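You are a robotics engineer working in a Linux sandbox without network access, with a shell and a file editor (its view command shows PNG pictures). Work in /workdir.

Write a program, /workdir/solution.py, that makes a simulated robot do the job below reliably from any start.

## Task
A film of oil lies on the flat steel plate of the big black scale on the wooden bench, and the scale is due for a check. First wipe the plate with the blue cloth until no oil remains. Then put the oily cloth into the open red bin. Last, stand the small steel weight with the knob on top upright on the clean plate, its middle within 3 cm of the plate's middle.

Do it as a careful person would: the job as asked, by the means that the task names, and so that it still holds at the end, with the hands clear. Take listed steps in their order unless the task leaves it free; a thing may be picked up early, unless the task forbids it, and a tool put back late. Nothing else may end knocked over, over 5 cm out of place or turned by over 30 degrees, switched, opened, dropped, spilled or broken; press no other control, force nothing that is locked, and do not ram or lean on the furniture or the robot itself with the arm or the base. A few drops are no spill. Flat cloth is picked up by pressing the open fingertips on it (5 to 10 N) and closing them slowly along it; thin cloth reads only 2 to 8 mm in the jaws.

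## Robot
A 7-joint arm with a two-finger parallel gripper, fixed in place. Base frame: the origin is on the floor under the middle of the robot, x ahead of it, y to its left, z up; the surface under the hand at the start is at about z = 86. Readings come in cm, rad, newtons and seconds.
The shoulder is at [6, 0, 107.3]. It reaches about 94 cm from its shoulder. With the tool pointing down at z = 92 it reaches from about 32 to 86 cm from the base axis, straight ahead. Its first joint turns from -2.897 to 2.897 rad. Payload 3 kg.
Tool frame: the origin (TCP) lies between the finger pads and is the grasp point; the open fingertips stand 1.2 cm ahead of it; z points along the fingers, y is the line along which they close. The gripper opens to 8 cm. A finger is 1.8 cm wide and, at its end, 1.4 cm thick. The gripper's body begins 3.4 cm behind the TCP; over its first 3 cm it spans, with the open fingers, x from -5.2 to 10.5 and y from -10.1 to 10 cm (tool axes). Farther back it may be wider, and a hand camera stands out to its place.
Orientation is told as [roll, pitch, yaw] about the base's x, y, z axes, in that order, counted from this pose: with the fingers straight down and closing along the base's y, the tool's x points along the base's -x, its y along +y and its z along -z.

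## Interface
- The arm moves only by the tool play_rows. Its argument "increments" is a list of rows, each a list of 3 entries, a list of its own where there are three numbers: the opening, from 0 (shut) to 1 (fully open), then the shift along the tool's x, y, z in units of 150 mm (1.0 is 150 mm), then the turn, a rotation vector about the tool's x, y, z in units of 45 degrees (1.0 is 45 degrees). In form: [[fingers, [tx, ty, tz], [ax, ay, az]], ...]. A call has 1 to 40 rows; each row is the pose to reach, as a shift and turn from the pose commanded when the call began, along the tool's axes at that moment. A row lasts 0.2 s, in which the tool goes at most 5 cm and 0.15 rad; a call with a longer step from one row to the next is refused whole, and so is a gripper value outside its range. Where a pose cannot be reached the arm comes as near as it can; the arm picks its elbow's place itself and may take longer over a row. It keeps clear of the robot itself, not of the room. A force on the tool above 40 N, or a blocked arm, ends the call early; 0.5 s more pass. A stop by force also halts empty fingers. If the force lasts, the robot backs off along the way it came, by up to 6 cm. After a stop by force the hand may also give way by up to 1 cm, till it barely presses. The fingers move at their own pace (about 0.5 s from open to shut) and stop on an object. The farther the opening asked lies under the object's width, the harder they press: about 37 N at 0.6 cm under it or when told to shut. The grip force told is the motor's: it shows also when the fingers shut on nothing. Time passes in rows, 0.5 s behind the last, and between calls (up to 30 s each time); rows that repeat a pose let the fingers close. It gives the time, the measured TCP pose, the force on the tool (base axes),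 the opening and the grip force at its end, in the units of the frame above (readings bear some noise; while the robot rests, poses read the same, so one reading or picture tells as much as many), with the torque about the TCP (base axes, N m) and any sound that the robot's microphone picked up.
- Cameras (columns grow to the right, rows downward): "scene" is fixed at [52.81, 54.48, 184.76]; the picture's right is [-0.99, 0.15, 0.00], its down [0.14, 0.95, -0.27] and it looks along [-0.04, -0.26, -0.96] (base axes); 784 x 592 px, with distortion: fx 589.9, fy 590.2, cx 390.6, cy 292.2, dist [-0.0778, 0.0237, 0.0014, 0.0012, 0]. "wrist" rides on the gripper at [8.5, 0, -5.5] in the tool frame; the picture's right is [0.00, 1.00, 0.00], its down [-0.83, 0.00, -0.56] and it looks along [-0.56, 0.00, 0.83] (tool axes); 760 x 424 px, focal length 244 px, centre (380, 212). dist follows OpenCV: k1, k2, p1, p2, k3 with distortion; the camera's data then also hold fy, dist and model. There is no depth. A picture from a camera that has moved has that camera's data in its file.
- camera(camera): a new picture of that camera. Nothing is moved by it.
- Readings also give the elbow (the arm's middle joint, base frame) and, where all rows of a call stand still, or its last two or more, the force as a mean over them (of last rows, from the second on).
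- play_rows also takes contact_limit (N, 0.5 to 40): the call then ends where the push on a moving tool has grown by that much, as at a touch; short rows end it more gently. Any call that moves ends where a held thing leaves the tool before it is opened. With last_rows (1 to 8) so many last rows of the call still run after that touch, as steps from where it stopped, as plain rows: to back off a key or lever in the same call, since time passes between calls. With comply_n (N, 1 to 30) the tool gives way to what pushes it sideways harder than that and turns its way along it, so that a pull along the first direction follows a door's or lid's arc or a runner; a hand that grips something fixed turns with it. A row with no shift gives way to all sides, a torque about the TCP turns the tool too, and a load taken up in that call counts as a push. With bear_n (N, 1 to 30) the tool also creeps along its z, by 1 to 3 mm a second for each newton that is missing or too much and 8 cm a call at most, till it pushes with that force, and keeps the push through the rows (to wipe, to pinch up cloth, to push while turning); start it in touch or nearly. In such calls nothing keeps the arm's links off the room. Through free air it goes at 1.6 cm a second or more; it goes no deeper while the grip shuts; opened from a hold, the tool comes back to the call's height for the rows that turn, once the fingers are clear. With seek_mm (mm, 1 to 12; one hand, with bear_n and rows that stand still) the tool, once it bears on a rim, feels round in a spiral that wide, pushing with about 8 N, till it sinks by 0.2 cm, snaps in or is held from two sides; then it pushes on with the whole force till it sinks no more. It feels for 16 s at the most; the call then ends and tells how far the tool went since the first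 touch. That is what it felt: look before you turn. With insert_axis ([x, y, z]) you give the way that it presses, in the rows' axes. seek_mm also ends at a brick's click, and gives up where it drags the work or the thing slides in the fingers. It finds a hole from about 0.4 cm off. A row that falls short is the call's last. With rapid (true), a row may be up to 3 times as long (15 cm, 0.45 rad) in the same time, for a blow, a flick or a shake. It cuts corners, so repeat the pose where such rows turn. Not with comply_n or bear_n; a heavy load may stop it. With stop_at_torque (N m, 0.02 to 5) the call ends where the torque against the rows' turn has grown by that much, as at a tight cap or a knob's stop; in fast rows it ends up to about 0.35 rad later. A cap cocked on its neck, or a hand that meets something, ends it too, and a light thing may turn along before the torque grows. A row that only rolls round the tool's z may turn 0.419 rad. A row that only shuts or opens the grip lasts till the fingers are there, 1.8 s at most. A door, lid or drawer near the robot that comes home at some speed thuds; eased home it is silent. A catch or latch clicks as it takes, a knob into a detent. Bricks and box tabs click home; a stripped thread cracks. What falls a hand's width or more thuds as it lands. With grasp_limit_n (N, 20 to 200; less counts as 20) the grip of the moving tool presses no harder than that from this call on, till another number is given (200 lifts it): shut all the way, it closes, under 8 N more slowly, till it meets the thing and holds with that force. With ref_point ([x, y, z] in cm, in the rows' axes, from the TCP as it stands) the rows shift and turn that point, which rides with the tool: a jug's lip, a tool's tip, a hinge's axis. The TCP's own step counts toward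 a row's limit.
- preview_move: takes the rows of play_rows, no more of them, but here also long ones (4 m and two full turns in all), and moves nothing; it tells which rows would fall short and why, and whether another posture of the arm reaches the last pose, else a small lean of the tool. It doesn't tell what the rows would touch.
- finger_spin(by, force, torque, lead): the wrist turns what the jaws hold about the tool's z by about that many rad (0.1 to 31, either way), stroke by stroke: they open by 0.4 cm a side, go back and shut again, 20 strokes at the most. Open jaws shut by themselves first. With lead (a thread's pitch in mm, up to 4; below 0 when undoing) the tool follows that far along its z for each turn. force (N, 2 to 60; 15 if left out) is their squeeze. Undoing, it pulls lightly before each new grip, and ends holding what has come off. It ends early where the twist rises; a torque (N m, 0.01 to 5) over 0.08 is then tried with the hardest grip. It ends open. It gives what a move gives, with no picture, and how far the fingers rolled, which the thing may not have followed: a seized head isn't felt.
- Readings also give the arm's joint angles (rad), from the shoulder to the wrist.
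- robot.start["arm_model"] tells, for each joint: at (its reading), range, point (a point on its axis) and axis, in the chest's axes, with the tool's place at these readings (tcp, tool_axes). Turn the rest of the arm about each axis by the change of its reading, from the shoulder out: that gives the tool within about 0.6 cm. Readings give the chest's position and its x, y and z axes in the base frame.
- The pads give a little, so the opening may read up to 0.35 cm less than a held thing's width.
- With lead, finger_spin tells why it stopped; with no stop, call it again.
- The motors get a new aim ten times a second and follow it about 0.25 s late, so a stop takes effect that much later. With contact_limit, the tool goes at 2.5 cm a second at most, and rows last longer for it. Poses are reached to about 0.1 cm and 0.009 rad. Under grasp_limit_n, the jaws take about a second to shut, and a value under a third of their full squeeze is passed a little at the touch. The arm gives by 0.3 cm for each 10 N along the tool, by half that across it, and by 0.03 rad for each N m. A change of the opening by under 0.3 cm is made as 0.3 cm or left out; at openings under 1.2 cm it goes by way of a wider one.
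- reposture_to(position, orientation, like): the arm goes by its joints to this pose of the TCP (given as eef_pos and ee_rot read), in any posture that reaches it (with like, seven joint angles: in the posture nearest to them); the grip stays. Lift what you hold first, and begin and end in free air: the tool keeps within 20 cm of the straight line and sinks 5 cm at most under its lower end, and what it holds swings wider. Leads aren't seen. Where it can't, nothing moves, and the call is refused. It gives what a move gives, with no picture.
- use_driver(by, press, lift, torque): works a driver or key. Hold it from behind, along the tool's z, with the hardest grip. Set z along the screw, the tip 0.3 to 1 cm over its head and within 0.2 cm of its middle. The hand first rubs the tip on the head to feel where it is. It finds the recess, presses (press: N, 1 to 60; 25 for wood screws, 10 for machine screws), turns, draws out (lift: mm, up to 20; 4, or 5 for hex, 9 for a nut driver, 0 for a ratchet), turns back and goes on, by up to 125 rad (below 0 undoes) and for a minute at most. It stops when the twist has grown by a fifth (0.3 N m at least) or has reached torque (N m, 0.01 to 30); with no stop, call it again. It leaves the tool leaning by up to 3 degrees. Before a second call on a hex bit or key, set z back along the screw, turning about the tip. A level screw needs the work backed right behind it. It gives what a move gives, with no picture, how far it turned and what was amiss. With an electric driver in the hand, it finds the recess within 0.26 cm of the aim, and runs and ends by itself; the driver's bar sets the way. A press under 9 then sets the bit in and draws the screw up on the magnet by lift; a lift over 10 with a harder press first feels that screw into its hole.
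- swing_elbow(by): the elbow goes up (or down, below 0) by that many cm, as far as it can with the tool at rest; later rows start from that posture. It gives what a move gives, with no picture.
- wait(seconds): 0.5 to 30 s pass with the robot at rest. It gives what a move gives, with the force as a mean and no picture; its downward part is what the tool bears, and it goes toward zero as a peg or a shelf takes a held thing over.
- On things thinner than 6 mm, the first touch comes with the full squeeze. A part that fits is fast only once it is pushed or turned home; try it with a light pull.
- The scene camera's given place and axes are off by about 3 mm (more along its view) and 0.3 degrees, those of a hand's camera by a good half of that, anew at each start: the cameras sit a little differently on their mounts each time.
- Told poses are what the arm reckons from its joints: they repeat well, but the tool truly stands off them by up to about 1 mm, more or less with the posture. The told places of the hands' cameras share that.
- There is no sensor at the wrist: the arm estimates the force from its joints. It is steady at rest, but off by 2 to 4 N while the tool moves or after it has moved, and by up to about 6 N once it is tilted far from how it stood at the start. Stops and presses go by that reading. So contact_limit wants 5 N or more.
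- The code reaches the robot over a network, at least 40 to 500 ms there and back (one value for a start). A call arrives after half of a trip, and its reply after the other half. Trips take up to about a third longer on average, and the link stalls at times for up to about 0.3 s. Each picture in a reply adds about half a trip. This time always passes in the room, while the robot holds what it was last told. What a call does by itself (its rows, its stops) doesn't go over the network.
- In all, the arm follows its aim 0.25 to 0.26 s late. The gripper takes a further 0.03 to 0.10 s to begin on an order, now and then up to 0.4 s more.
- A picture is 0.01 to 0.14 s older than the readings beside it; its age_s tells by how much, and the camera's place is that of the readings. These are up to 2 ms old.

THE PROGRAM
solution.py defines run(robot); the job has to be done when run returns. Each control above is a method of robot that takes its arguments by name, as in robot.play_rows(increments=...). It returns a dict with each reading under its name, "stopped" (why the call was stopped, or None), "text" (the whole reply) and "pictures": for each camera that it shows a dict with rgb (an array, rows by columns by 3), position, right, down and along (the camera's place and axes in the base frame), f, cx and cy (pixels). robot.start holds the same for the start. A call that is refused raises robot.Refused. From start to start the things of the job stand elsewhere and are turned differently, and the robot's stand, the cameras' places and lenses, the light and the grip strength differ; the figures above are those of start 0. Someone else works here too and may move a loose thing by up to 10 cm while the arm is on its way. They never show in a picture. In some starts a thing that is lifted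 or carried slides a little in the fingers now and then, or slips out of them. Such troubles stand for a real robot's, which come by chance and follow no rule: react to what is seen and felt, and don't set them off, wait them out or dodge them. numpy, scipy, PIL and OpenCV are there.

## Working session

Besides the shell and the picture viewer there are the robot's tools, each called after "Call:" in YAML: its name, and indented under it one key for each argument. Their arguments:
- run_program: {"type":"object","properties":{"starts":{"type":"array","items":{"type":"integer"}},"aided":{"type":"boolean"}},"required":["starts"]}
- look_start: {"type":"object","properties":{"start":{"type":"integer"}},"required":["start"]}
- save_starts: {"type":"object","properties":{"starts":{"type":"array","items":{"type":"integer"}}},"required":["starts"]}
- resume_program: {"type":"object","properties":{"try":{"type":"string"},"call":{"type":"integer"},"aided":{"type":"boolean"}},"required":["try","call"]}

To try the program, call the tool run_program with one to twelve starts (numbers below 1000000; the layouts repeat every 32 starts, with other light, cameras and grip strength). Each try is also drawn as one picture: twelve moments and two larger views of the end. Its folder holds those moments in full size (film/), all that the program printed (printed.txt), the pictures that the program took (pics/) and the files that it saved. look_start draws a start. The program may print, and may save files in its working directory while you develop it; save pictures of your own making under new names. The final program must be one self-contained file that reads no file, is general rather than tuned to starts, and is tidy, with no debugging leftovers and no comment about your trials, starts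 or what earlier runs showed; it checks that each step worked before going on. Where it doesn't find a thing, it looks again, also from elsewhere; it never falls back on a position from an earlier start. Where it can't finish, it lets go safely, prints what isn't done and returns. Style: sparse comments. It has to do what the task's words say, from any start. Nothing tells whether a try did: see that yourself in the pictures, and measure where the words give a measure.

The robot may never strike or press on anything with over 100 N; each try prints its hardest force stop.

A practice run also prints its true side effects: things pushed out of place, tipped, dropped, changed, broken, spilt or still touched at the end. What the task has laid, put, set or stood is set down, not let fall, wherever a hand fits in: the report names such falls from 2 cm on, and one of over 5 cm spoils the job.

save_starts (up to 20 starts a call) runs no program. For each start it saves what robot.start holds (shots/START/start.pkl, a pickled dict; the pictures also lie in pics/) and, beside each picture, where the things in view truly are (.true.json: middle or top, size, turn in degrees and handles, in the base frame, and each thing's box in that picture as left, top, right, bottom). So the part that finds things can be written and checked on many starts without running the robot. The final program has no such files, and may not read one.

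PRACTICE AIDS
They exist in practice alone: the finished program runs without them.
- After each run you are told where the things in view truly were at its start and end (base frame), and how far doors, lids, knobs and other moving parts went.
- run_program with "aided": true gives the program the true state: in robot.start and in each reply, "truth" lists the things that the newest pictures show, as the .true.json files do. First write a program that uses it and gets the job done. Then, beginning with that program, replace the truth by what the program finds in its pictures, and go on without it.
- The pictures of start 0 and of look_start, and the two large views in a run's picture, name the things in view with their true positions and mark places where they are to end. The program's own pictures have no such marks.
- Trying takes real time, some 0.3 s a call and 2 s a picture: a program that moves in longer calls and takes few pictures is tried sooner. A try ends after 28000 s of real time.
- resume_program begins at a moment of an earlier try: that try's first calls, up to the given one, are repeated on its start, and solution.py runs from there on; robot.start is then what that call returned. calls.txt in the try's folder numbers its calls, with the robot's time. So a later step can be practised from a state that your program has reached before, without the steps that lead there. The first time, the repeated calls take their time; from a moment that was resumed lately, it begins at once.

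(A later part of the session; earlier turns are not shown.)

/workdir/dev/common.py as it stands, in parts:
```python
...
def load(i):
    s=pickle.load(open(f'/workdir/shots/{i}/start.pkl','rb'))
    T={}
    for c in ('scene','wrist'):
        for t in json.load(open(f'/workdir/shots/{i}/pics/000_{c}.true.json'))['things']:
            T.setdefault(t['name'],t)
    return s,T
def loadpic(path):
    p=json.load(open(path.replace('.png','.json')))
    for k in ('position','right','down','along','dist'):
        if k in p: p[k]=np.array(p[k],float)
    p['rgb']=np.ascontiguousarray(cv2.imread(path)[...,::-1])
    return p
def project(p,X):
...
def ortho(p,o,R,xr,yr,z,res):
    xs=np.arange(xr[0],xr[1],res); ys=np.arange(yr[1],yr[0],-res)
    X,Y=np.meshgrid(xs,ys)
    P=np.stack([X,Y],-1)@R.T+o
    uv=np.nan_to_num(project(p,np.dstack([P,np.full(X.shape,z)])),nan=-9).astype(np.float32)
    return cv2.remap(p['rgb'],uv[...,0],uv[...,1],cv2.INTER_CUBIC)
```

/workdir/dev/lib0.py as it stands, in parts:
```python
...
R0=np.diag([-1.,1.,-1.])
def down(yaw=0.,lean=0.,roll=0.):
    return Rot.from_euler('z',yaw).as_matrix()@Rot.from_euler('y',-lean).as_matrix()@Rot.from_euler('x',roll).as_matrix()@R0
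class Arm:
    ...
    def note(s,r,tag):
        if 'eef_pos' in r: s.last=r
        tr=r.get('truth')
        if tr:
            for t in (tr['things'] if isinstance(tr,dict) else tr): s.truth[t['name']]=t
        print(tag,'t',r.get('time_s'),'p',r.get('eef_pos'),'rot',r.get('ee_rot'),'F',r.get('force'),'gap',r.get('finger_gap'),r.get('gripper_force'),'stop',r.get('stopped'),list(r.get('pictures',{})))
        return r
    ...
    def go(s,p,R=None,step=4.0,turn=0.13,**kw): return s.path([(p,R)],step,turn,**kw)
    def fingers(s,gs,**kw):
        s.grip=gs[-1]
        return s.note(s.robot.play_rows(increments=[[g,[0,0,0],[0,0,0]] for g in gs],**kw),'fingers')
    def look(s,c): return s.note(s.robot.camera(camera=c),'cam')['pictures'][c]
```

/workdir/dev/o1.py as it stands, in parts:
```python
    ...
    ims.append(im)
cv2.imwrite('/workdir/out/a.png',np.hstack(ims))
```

View /workdir/runs/003_start0/film.png

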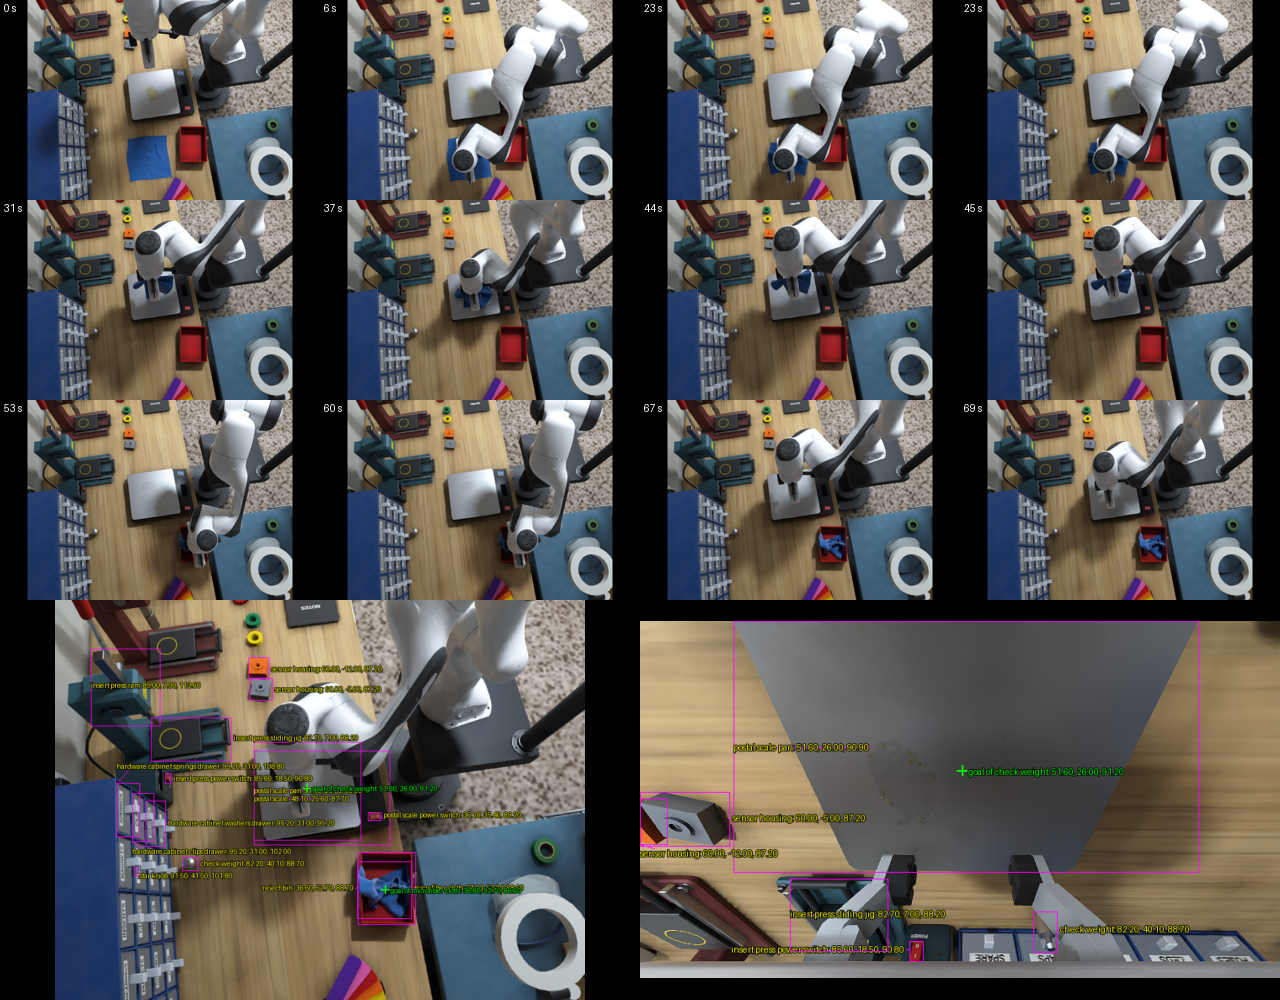

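```bash
cd /workdir; cat > dev/ms.py <<'E'
import sys,cv2,numpy as np,glob
run=sys.argv[1]; ncol=int(sys.argv[2]); w=int(sys.argv[3])
ims=[]
for n in sys.argv[4:]:
    f=glob.glob(f'/workdir/runs/{run}*/pics/{n}*.png') or glob.glob(f'/workdir/runs/{run}*/{n}*')
    im=cv2.imread(f[0]); im=cv2.resize(im,(w,int(im.shape[0]*w/im.shape[1])),interpolation=cv2.INTER_AREA if w<im.shape[1] else cv2.INTER_CUBIC)
    cv2.putText(im,n,(5,18),0,.6,(0,255,255),1); ims.append(im)
rows=[]
for k in range(0,len(ims),ncol):
    r=ims[k:k+ncol]; h=max(i.shape[0] for i in r)
    r=[np.pad(i,((0,h-i.shape[0]),(0,0),(0,0))) for i in r]
    r=np.hstack(r); rows.append(np.pad(r,((0,0),(0,ncol*w-r.shape[1]),(0,0))))
cv2.imwrite('/workdir/out/a.png',np.vstack(rows))
E
python3 dev/ms.py 003 2 760 002 042 012 018 023 028 031 039
```

```text
(no output)
```

View /workdir/out/a.png

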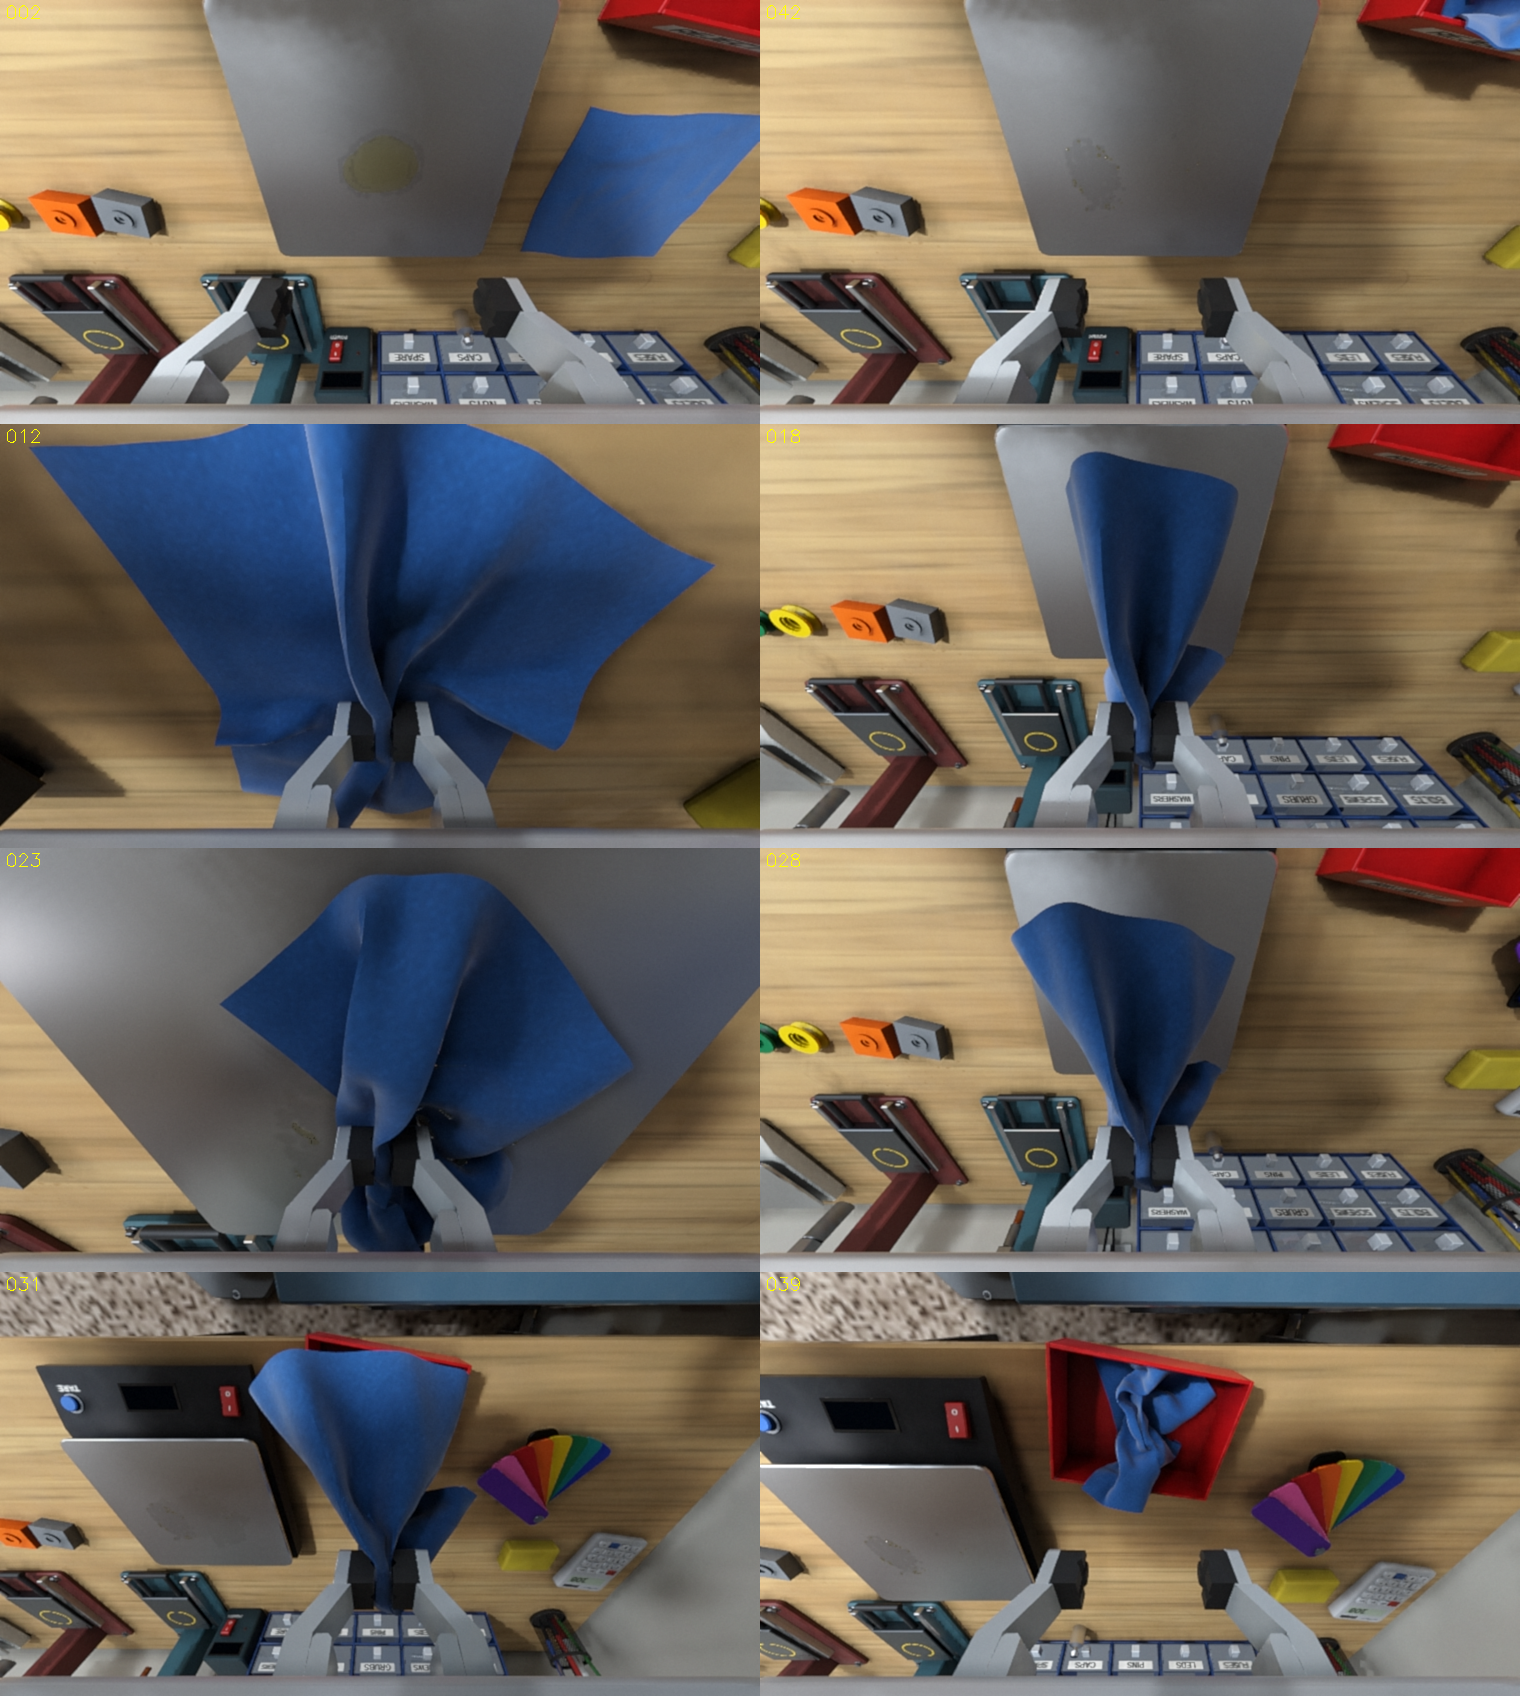

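```bash
cd /workdir/dev; cat > o2.py <<'E'
from common import *
import sys
run=glob.glob(f'/workdir/runs/{sys.argv[1]}*')[0]
o=np.array([float(sys.argv[2]),float(sys.argv[3])])
ims=[]
for n in sys.argv[4:]:
    p=loadpic(glob.glob(f'{run}/pics/{n}*.png')[0])
    im=ortho(p,o,np.eye(2),(-12,12),(-12,12),91.2,0.06)
    f=im.astype(np.float32)
    hp=np.clip(128+6*(cv2.GaussianBlur(f,(0,0),1)-cv2.GaussianBlur(f,(0,0),20)),0,255).astype(np.uint8)
    im=np.vstack([im,hp])[...,::-1].copy(); cv2.putText(im,n,(5,18),0,.6,(0,255,255),1)
    ims.append(im)
cv2.imwrite('/workdir/out/a.png',np.hstack(ims))
E
python3 o2.py 003 51.6 26 002 031 039 042 045; python3 - <<'E'
import cv2,numpy as np,json
ims=[]
for i in range(32):
    row=[]
    for c in ('scene','wrist'):
        im=cv2.imread(f'/workdir/shots/{i}/pics/000_{c}.png')
        b=[t for t in json.load(open(f'/workdir/shots/{i}/pics/000_{c}.true.json'))['things'] if t['name']=='check weight'][0].get('box',[30,30,30,30])
        x,y=(b[0]+b[2])//2,(b[1]+b[3])//2
        im=np.pad(im,((30,30),(30,30),(0,0)))
        row.append(cv2.resize(im[y+6:y+54,x+6:x+54],(144,144),interpolation=cv2.INTER_CUBIC))
    r=np.vstack(row); cv2.putText(r,str(i),(2,14),0,.5,(0,255,255),1); ims.append(r)
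ims.append(ims[0]*0)
cv2.imwrite('/workdir/out/b.png',np.vstack([np.hstack(ims[k:k+11]) for k in range(0,33,11)]))
E
```

```text
(no output)
```

View /workdir/out/a.png

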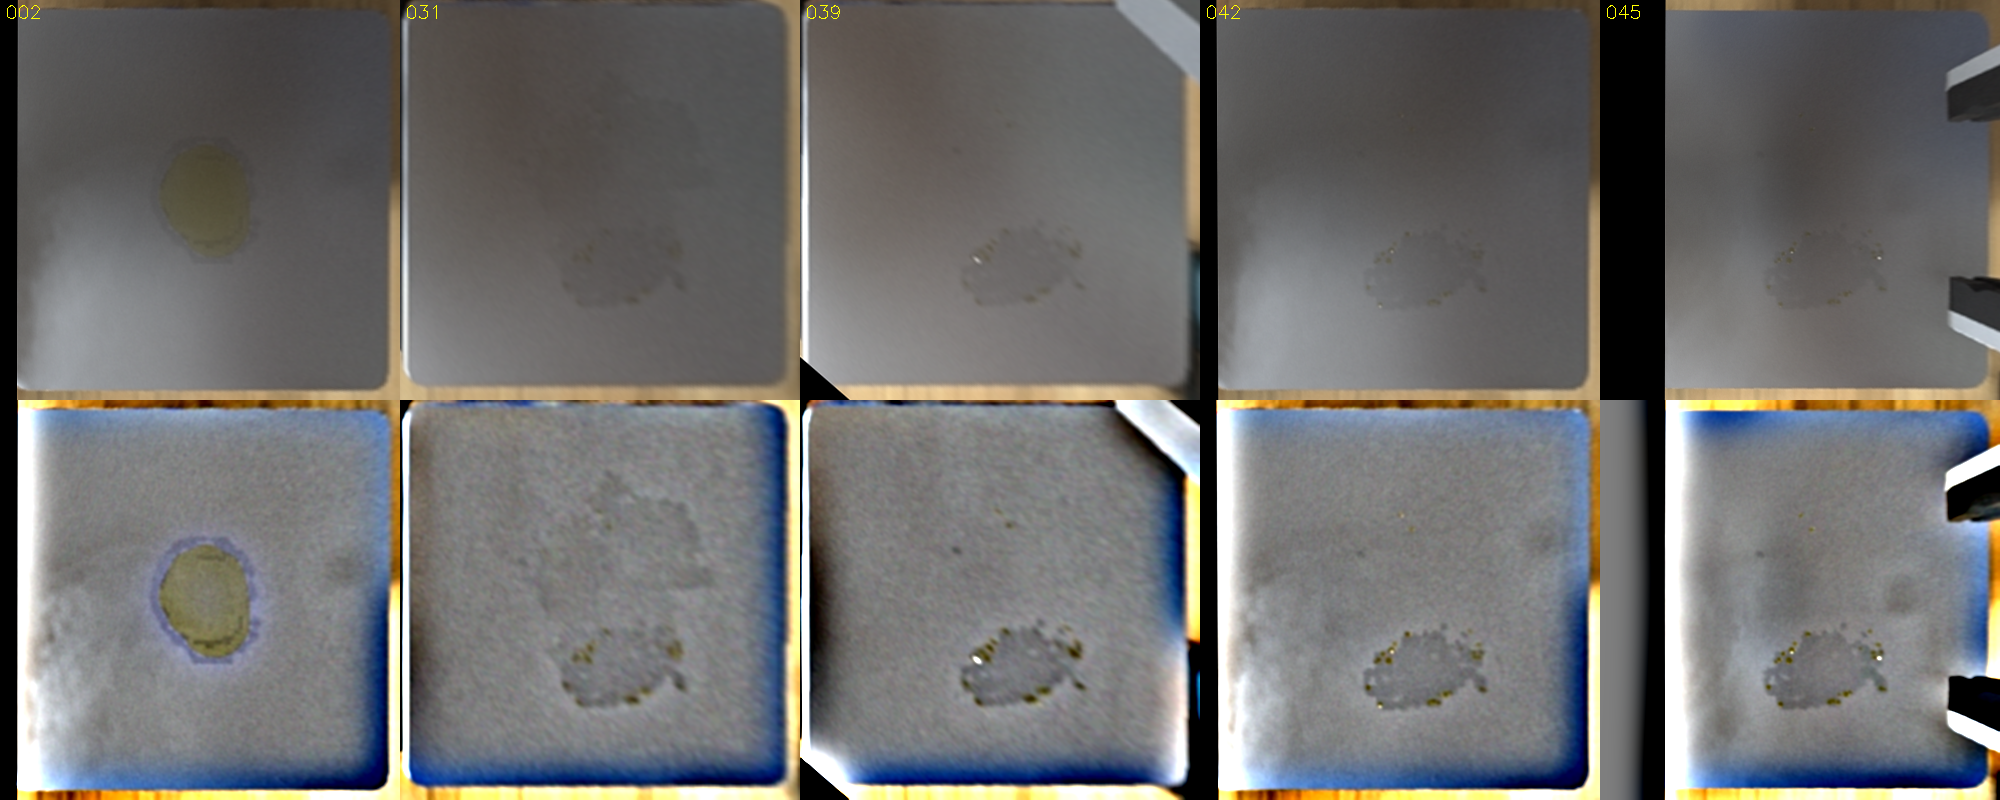

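View /workdir/out/b.png

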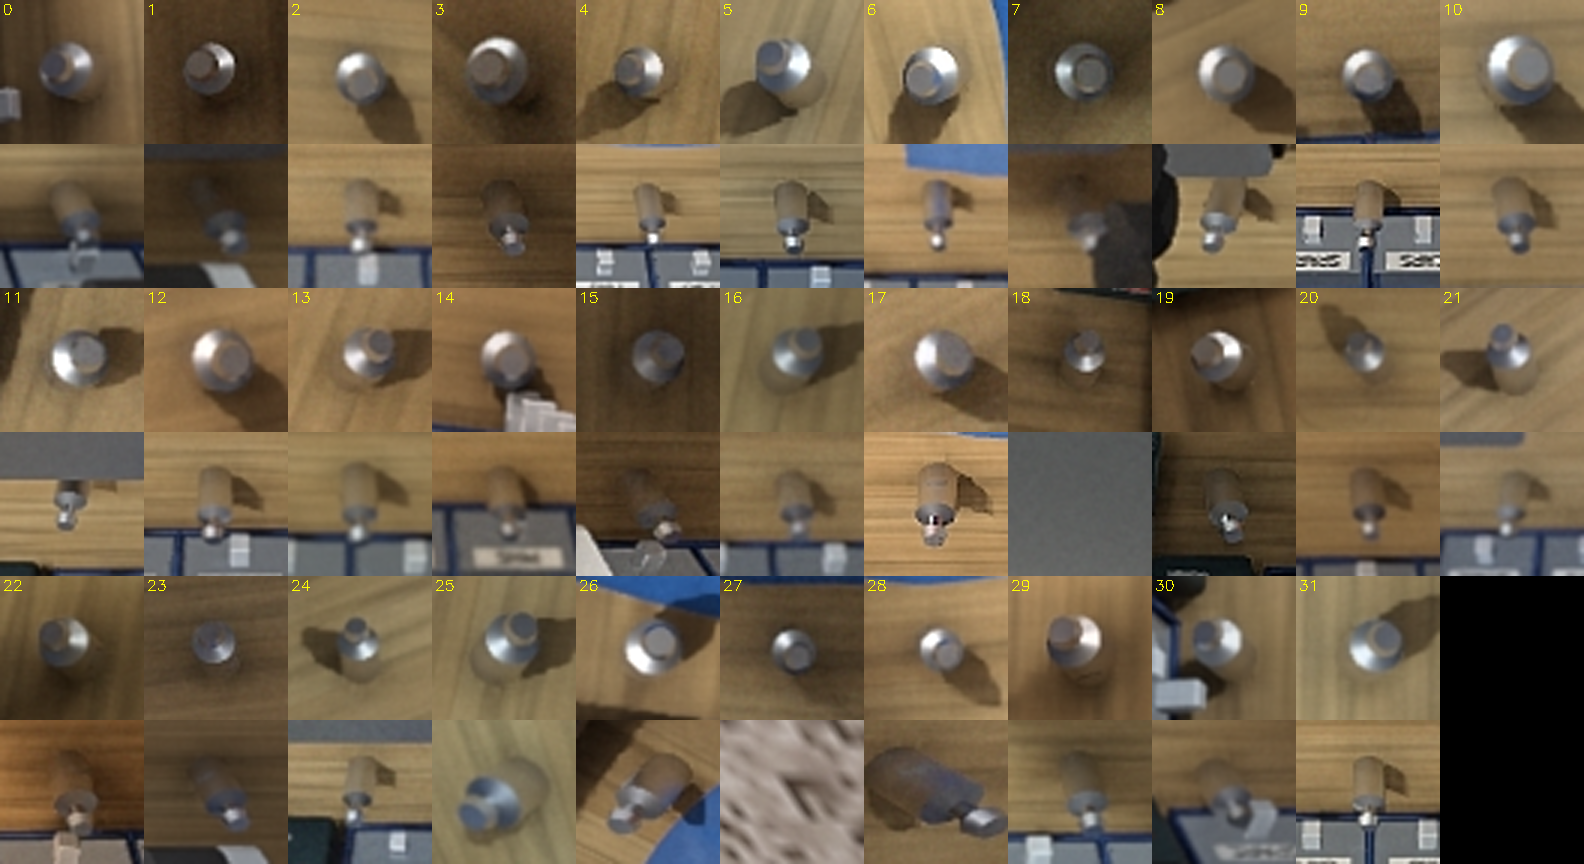

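```bash
cd /workdir; cat > dev/e2.py <<'E'
def rpy(R): return Rot.from_matrix(R@R0.T).as_euler('xyz').tolist()
def run(robot):
    a=Arm(robot); log=[]
    def snap(c):
        p=a.look(c); log.append((c,a.p,a.R,a.last['joint angles'],p))
    w=np.array(a.truth['check weight']['centre']); pan=np.array(a.truth['postal scale pan top']['top'])
    cam=robot.start['pictures']['scene']['position']
    print(robot.preview_move(increments=a.rows([([w[0],w[1],90.5],down(0,.6))],99,9))['text'])
    P=np.array([58,cam[1],135.])
    for R in (down(0,np.pi/2),down(0,np.pi/2)@Rot.from_euler('z',np.pi/2).as_matrix(),down(0,np.pi/2)@Rot.from_euler('z',-np.pi/2).as_matrix()):
        try:
            a.note(robot.reposture_to(position=P.tolist(),orientation=rpy(R)),'rep'); snap('scene')
        except robot.Refused as e: print('refused',e)
    a.note(robot.reposture_to(position=[50,35,115],orientation=[0,0,0]),'rep')
    for d,z,lean in ((12,106,0),(8,100,0),(4,97,0),(8,100,.4),(4,96,.6)):
        a.go([w[0]-d,w[1],z],down(0,lean)); snap('wrist')
    a.go([w[0]-8,w[1],100],down(0,0))
    a.go([w[0],w[1],97],down(0,0)); snap('wrist')
    a.go([w[0],w[1],93],down(0,0)); snap('wrist')
    a.go([w[0],w[1],89.5],down(0,0),step=1); snap('wrist')
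    a.fingers([0,0]); print(a.last['text']); snap('wrist')
    a.go([w[0],w[1],99],down(0,0),step=2); snap('wrist')
    a.go([pan[0],pan[1],97],down(0,0),step=3); snap('wrist')
    a.go([pan[0],pan[1],93],down(0,0),step=.3,contact_limit=5); snap('wrist')
    a.fingers([1,1])
    a.go([pan[0],pan[1],103],down(0,0),step=3); snap('wrist')
    a.go([pan[0]-5,pan[1]-25,115],down(0,0)); snap('wrist');snap('scene')
    pickle.dump(log,open('log.pkl','wb'))
E
cat dev/lib0.py dev/e2.py > solution.py
```

```text
(no output)
```

Call:
run_program:
  starts: [28]
  aided: true

```text
start 28: the program ran to its end; ended at 46 s after 39 calls; force stops 0; side effects: check weight tipped; picture: runs/004_start28/film.png
truly, at the start (base frame, cm): microfiber cloth middle [53.2, 45.8, 86.1], its own corners [[43.4, 56.1, 86.2], [42.9, 36.6, 86.1], [62.1, 35.9, 86.1], [63.1, 55.5, 86.1]], 100% lying open; reject bin middle [34.5, 48.2, 88.7], turned 89.0 degrees; check weight middle [67.5, 45.3, 88.7], turned -48.0 degrees; postal scale pan top top [46.6, 16.0, 91.2], turned -90.0 degrees; insert press ram middle [80.0, -3.0, 113.6], slid to -0.0 (shut -0.2, open 7.2); sensor housing middle [55.0, -15.0, 87.2], turned -107.0 degrees; postal scale pan middle [46.6, 16.0, 90.9], slid to 0.0 (shut -0.1, open 0.9); insert press lever middle [80.9, -8.8, 124.7], turned to -0.0 degrees (shut 0.0, open 75.0); postal scale middle [43.1, 15.5, 87.7], turned -90.0 degrees; sensor housing middle [55.0, -22.0, 87.2], turned -101.0 degrees; postal scale tare button middle [31.3, 6.8, 89.1], slid to -0.0 (shut 0.0, open 0.2); insert press sliding jig middle [77.7, -3.0, 88.2], slid to 0.0 (shut 0.0, open 10.0); insert press power switch middle [80.6, 8.5, 90.8], turned to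 -9.0 degrees (shut -9.0, open 9.0); arbor press ram middle [80.0, -32.0, 110.7], slid to 0.0 (shut -0.2, open 7.2); idler wheel middle [55.0, -32.0, 86.8], turned -90.0 degrees; postal scale power switch middle [31.1, 25.4, 89.2], turned to -9.0 degrees (shut -9.0, open 9.0)
truly, at the end (base frame, cm): microfiber cloth middle [53.2, 45.8, 86.1], its own corners [[43.4, 56.1, 86.2], [42.9, 36.6, 86.1], [62.1, 35.9, 86.1], [63.1, 55.5, 86.1]], 100% lying open; reject bin middle [34.5, 48.2, 88.7], turned 89.0 degrees; check weight middle [70.8, 47.9, 87.4], turned -53.0 degrees; postal scale pan top top [46.6, 16.0, 91.2], turned -90.0 degrees; sensor housing middle [55.0, -15.0, 87.2], turned -107.0 degrees; postal scale tare button middle [31.3, 6.8, 89.1], slid to -0.0 (shut 0.0, open 0.2); sensor housing middle [55.0, -22.0, 87.2], turned -101.0 degrees; postal scale pan middle [46.6, 16.0, 90.9], slid to 0.0 (shut -0.1, open 0.9); postal scale middle [43.1, 15.5, 87.7], turned -90.0 degrees; idler wheel middle [55.0, -32.0, 86.8], turned -90.0 degrees; insert press ram middle [80.0, -3.0, 113.6], slid to -0.0 (shut -0.2, open 7.2); insert press lever middle [80.9, -8.8, 124.7], turned to -0.0 degrees (shut 0.0, open 75.0); idler wheel middle [55.0, -38.5, 86.8], turned -90.0 degrees; postal scale power switch middle [31.1, 25.4, 89.2], turned to -9.0 degrees (shut -9.0, open 9.0)
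truly, parts that move: insert press ram slides from -2 (shut) to 72 (open) mm: -0 at the start, -0 to -0 on the way, -0 at the end; postal scale pan slides from -1 (shut) to 9 (open) mm: 0 at the start, 0 to 0 on the way, 0 at the end; insert press lever turns from 0 (shut) to 75 (open) degrees: -0 at the start, -0 to -0 on the way, -0 at the end; postal scale tare button slides from 0 (shut) to 2 (open) mm: -0 at the start, -0 to -0 on the way, -0 at the end; insert press sliding jig slides from 0 (shut) to 100 (open) mm: 0 at the start, 0 to 0 on the way, 0 at the end; insert press power switch turns from -9 (shut) to 9 (open) degrees: -9 at the start, -9 to -9 on the way, -9 at the end; arbor press ram slides from -2 (shut) to 72 (open) mm: 0 at the start, 0 to 0 on the way, 0 at the end; postal scale power switch turns from -9 (shut) to 9 (open) degrees: -9 at the start, -9 to -9 on the way, -9 at the end
0.5, 1.4] gap 8.01 0.1 stop None []
cam t None p None rot None F None gap None None stop None ['wrist']
path t 26.9 p [59.5, 45.21, 99.99] rot [0.002, 0.0, 0.002] F [1.4, -2.2, -0.8] gap 8.01 0.1 stop None []
path t 28.0 p [67.44, 45.34, 97.06] rot [0.002, 0.002, 0.002] F [-0.4, -1.6, -0.9] gap 8.01 0.2 stop None []
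cam t None p None rot None F None gap None None stop None ['wrist']
path t 29.1 p [67.57, 45.26, 93.02] rot [0.0, 0.0, 0.002] F [-0.8, -0.7, 0.2] gap 8.01 0.1 stop None []
cam t None p None rot None F None gap None None stop None ['wrist']
path t 30.5 p [67.58, 45.26, 89.44] rot [0.0, 0.0, 0.002] F [1.2, -0.9, 0.0] gap 8.01 0.1 stop None []
cam t None p None rot None F None gap None None stop None ['wrist']
fingers t 32.3 p [67.57, 45.26, 89.4] rot [0.002, 0.0, 0.002] F [0.9, -0.9, -0.3] gap 2.7 35.5 stop None []
time_s: 32.3
eef_pos: [67.57, 45.26, 89.4]
ee_rot: [0.002, 0.0, 0.002]
force: [0.9, -0.9, -0.3]
mean force: [1.04, -0.92, -0.25]
torque: [-0.01, 0.08, 0.13]
finger_gap: 2.7
gripper_force: 35.5
joint angles: [0.614, 0.892, 0.03, 1.164, -0.026, 1.086, 0.644]
elbow: [30.2, 17.39, 120.7]
joints allow a turn about the tool's z of: [1.571, -4.538]
chest position: [-0.01, 0.01, 107.3]
chest axes: [[1.0, 0.0, 0.0], [0.0, 1.0, 0.0], [0.0, 0.0, 1.0]]
cam t None p None rot None F None gap None None stop None ['wrist']
path t 33.9 p [67.37, 45.35, 99.21] rot [-0.002, -0.005, -0.005] F [-0.7, -1.5, 0.9] gap 0.0 27.1 stop stopped in row 5: the held thing left the tool; the commanded pose is now the measured one []
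cam t None p None rot None F None gap None None stop None ['wrist']
path t 37.2 p [46.58, 15.94, 97.0] rot [-0.002, -0.002, -0.003] F [-1.2, -0.7, 0.7] gap 0.0 27.0 stop None []
cam t None p None rot None F None gap None None stop None ['wrist']
path t 40.7 p [46.58, 16.05, 92.98] rot [-0.002, -0.002, 0.004] F [-1.6, 0.2, 0.5] gap 0.0 27.2 stop None []
cam t None p None rot None F None gap None None stop None ['wrist']
fingers t 42.1 p [46.61, 16.06, 93.02] rot [0.0, 0.004, 0.004] F [-1.4, -0.5, -0.5] gap 8.01 0.1 stop None []
path t 43.5 p [46.62, 16.03, 102.99] rot [0.001, 0.0, 0.004] F [0.3, 0.3, -0.5] gap 8.01 0.2 stop None []
cam t None p None rot None F None gap None None stop None ['wrist']
path t 45.9 p [41.44, -9.05, 115.02] rot [0.004, -0.001, -0.004] F [-0.3, 1.8, 0.4] gap 8.01 0.0 stop None []
cam t None p None rot None F None gap None None stop None ['wrist']
cam t None p None rot None F None gap None None stop None ['scene']
```

```bash
ls /workdir/runs/*28/ /workdir/runs/*28/pics
```

```text
/workdir/runs/004_start28/:
calls.txt
film
film.png
log.pkl
pics
printed.txt
solution.py

/workdir/runs/004_start28/pics:
000_scene.json
000_scene.png
000_wrist.json
000_wrist.png
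003_scene.json
003_scene.png
006_scene.json
006_scene.png
008_scene.json
008_scene.png
011_wrist.json
011_wrist.png
014_wrist.json
014_wrist.png
016_wrist.json
016_wrist.png
018_wrist.json
018_wrist.png
020_wrist.json
020_wrist.png
024_wrist.json
024_wrist.png
026_wrist.json
026_wrist.png
028_wrist.json
028_wrist.png
031_wrist.json
031_wrist.png
033_wrist.json
033_wrist.png
035_wrist.json
035_wrist.png
038_wrist.json
038_wrist.png
041_wrist.json
041_wrist.png
044_wrist.json
044_wrist.png
045_scene.json
045_scene.png
```

```bash
cd /workdir; head -32 runs/004_start28/printed.txt | grep -v ^cam; python3 dev/ms.py 004 3 650 003_s 006_s 008_s 011 014 016 018 020 024 026 028 031 033 044 045
```

```text
start t 0.0 p [52.85, -2.14, 114.11] rot [0.002, 0.0, -0.004] F [0.0, 0.0, 0.0] gap 8.01 0.1 stop None ['scene', 'wrist']
every row is in reach
rep t 3.5 p [57.95, 31.49, 135.03] rot [2.198, -1.569, -2.194] F [0.3, 0.2, 0.8] gap 8.01 0.2 stop None []
rep t 10.5 p [58.0, 31.44, 135.01] rot [1.566, 0.004, -1.567] F [1.4, -1.5, 0.0] gap 8.01 0.0 stop None []
rep t 15.6 p [57.97, 31.46, 135.06] rot [-1.571, 0.002, 1.571] F [0.3, -0.6, -0.6] gap 8.01 0.1 stop None []
rep t 19.0 p [49.97, 35.03, 114.99] rot [0.0, -0.002, -0.004] F [0.8, -1.4, 0.9] gap 8.01 0.0 stop None []
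path t 20.3 p [55.43, 45.32, 106.03] rot [-0.003, 0.002, 0.005] F [-0.6, -0.7, -0.4] gap 8.01 0.0 stop None []
path t 21.4 p [59.57, 45.29, 100.06] rot [0.0, -0.002, -0.002] F [-1.6, -0.8, 1.1] gap 8.01 0.1 stop None []
path t 22.4 p [63.45, 45.33, 96.97] rot [0.003, 0.0, -0.002] F [-0.4, -0.3, 0.1] gap 8.01 0.0 stop None []
path t 24.0 p [59.47, 45.29, 99.97] rot [-0.002, -0.398, 0.0] F [-1.1, -1.3, 0.2] gap 8.01 0.1 stop None []
path t 25.1 p [63.54, 45.36, 95.98] rot [0.002, -0.598, 0.0] F [-0.9, -0.5, 1.4] gap 8.01 0.1 stop None []
path t 26.9 p [59.5, 45.21, 99.99] rot [0.002, 0.0, 0.002] F [1.4, -2.2, -0.8] gap 8.01 0.1 stop None []
path t 28.0 p [67.44, 45.34, 97.06] rot [0.002, 0.002, 0.002] F [-0.4, -1.6, -0.9] gap 8.01 0.2 stop None []
path t 29.1 p [67.57, 45.26, 93.02] rot [0.0, 0.0, 0.002] F [-0.8, -0.7, 0.2] gap 8.01 0.1 stop None []
path t 30.5 p [67.58, 45.26, 89.44] rot [0.0, 0.0, 0.002] F [1.2, -0.9, 0.0] gap 8.01 0.1 stop None []
fingers t 32.3 p [67.57, 45.26, 89.4] rot [0.002, 0.0, 0.002] F [0.9, -0.9, -0.3] gap 2.7 35.5 stop None []
time_s: 32.3
eef_pos: [67.57, 45.26, 89.4]
ee_rot: [0.002, 0.0, 0.002]
```

View /workdir/out/a.png

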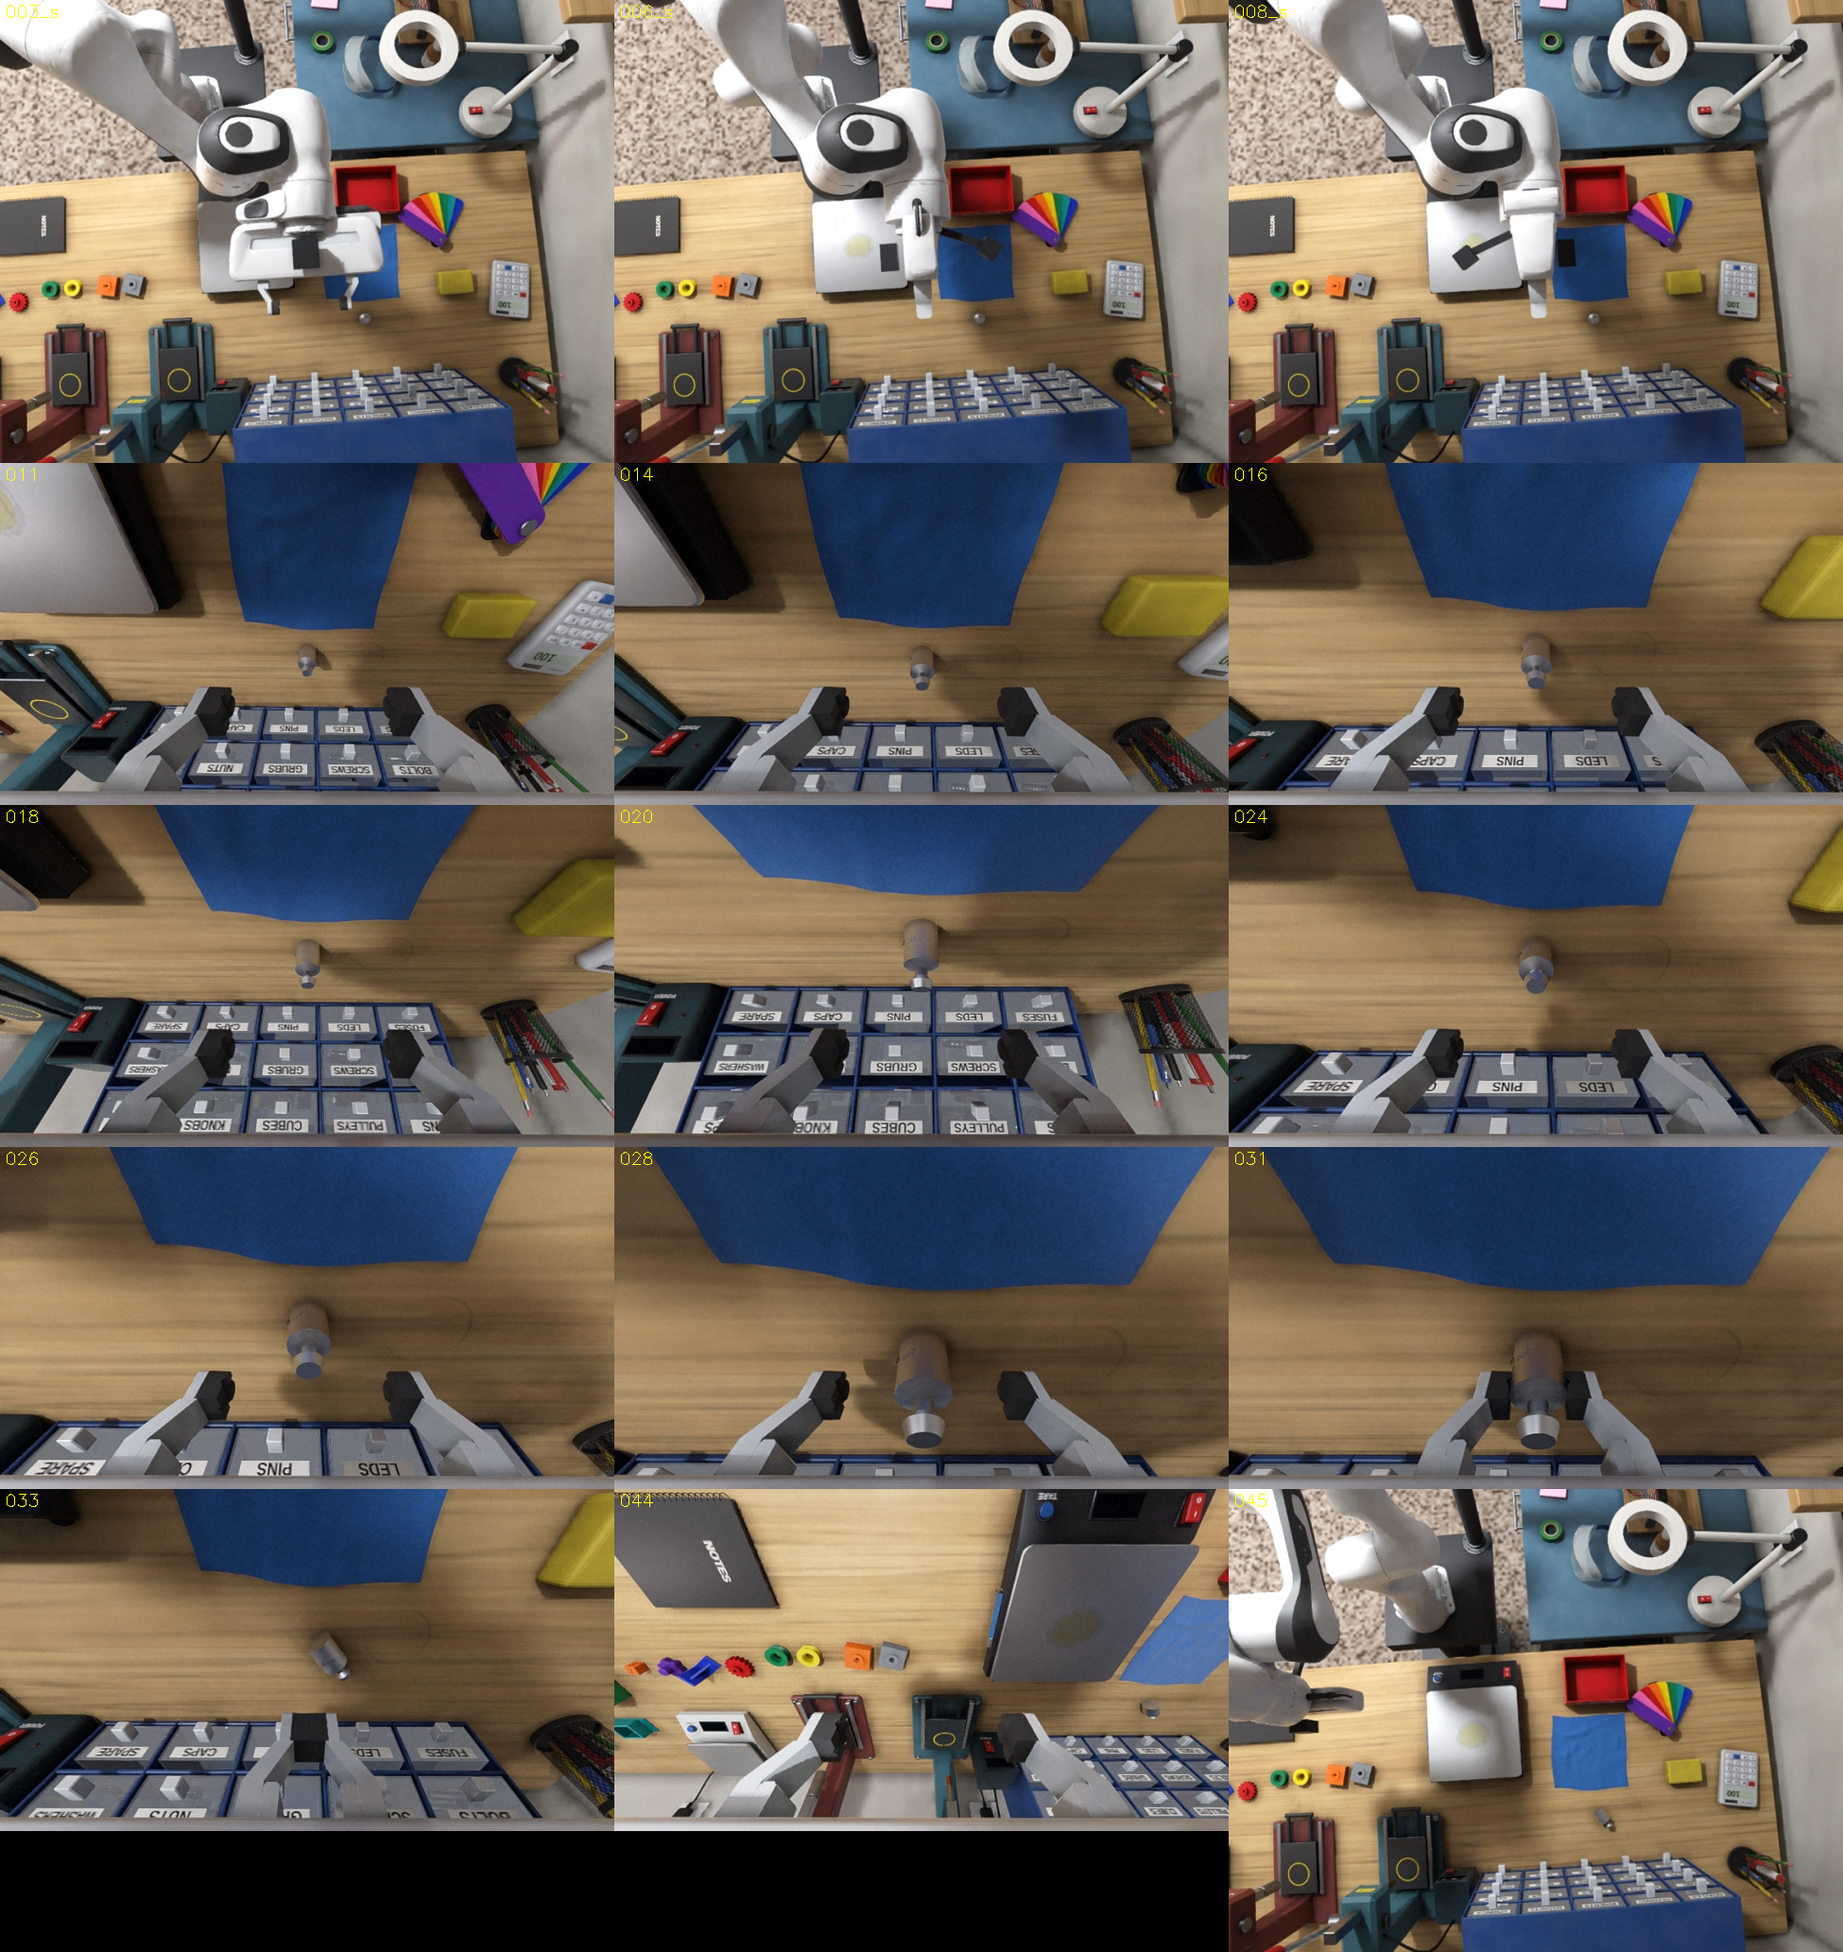

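```bash
cd /workdir/dev; cat > o3.py <<'E'
from common import *
log=pickle.load(open('/workdir/runs/004_start28/log.pkl','rb'))
def plane(p,o,ax,ay,xr,yr,res):
    X,Y=np.meshgrid(np.arange(xr[0],xr[1],res),np.arange(yr[1],yr[0],-res))
    uv=np.nan_to_num(project(p,o+X[...,None]*ax+Y[...,None]*ay),nan=-9).astype(np.float32)
    im=cv2.remap(p['rgb'],uv[...,0],uv[...,1],cv2.INTER_CUBIC)[...,::-1].copy()
    return im
def grid(im,xr,yr,res,st):
    for x in np.arange(np.ceil(xr[0]/st)*st,xr[1],st):
        u=int((x-xr[0])/res); cv2.line(im,(u,0),(u,3000),(0,255,0),1); cv2.putText(im,f'{x:g}',(u,12),0,.4,(0,0,255),1)
    for y in np.arange(np.ceil(yr[0]/st)*st,yr[1],st):
        v=int((yr[1]-y)/res); cv2.line(im,(0,v),(3000,v),(0,255,0),1); cv2.putText(im,f'{y:g}',(0,v),0,.4,(0,0,255),1)
    return im
ims=[]
for k,ax in ((0,1),(1,0),(2,0)):
    c,P,R,q,p=log[k]
    ims.append(grid(plane(p,P,R[:,ax],-R[:,2],(-14,14),(-3,30),.05),(-14,14),(-3,30),.05,2))
top=np.hstack(ims)
ims=[]
for k in (7,9,10,6):
    c,P,R,q,p=log[k]
    ims.append(grid(plane(p,np.array([67.5,45.3,86]),np.array([0,1.,0]),np.array([0,0,1.]),(-3,3),(-2,7),1/70),(-3,3),(-2,7),1/70,1))
b=np.hstack(ims); w=min(b.shape[1],top.shape[1])
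cv2.imwrite('/workdir/out/a.png',np.vstack([top[:,:w],b[:,:w]]))
E
python3 o3.py
```

```text
(no output)
```

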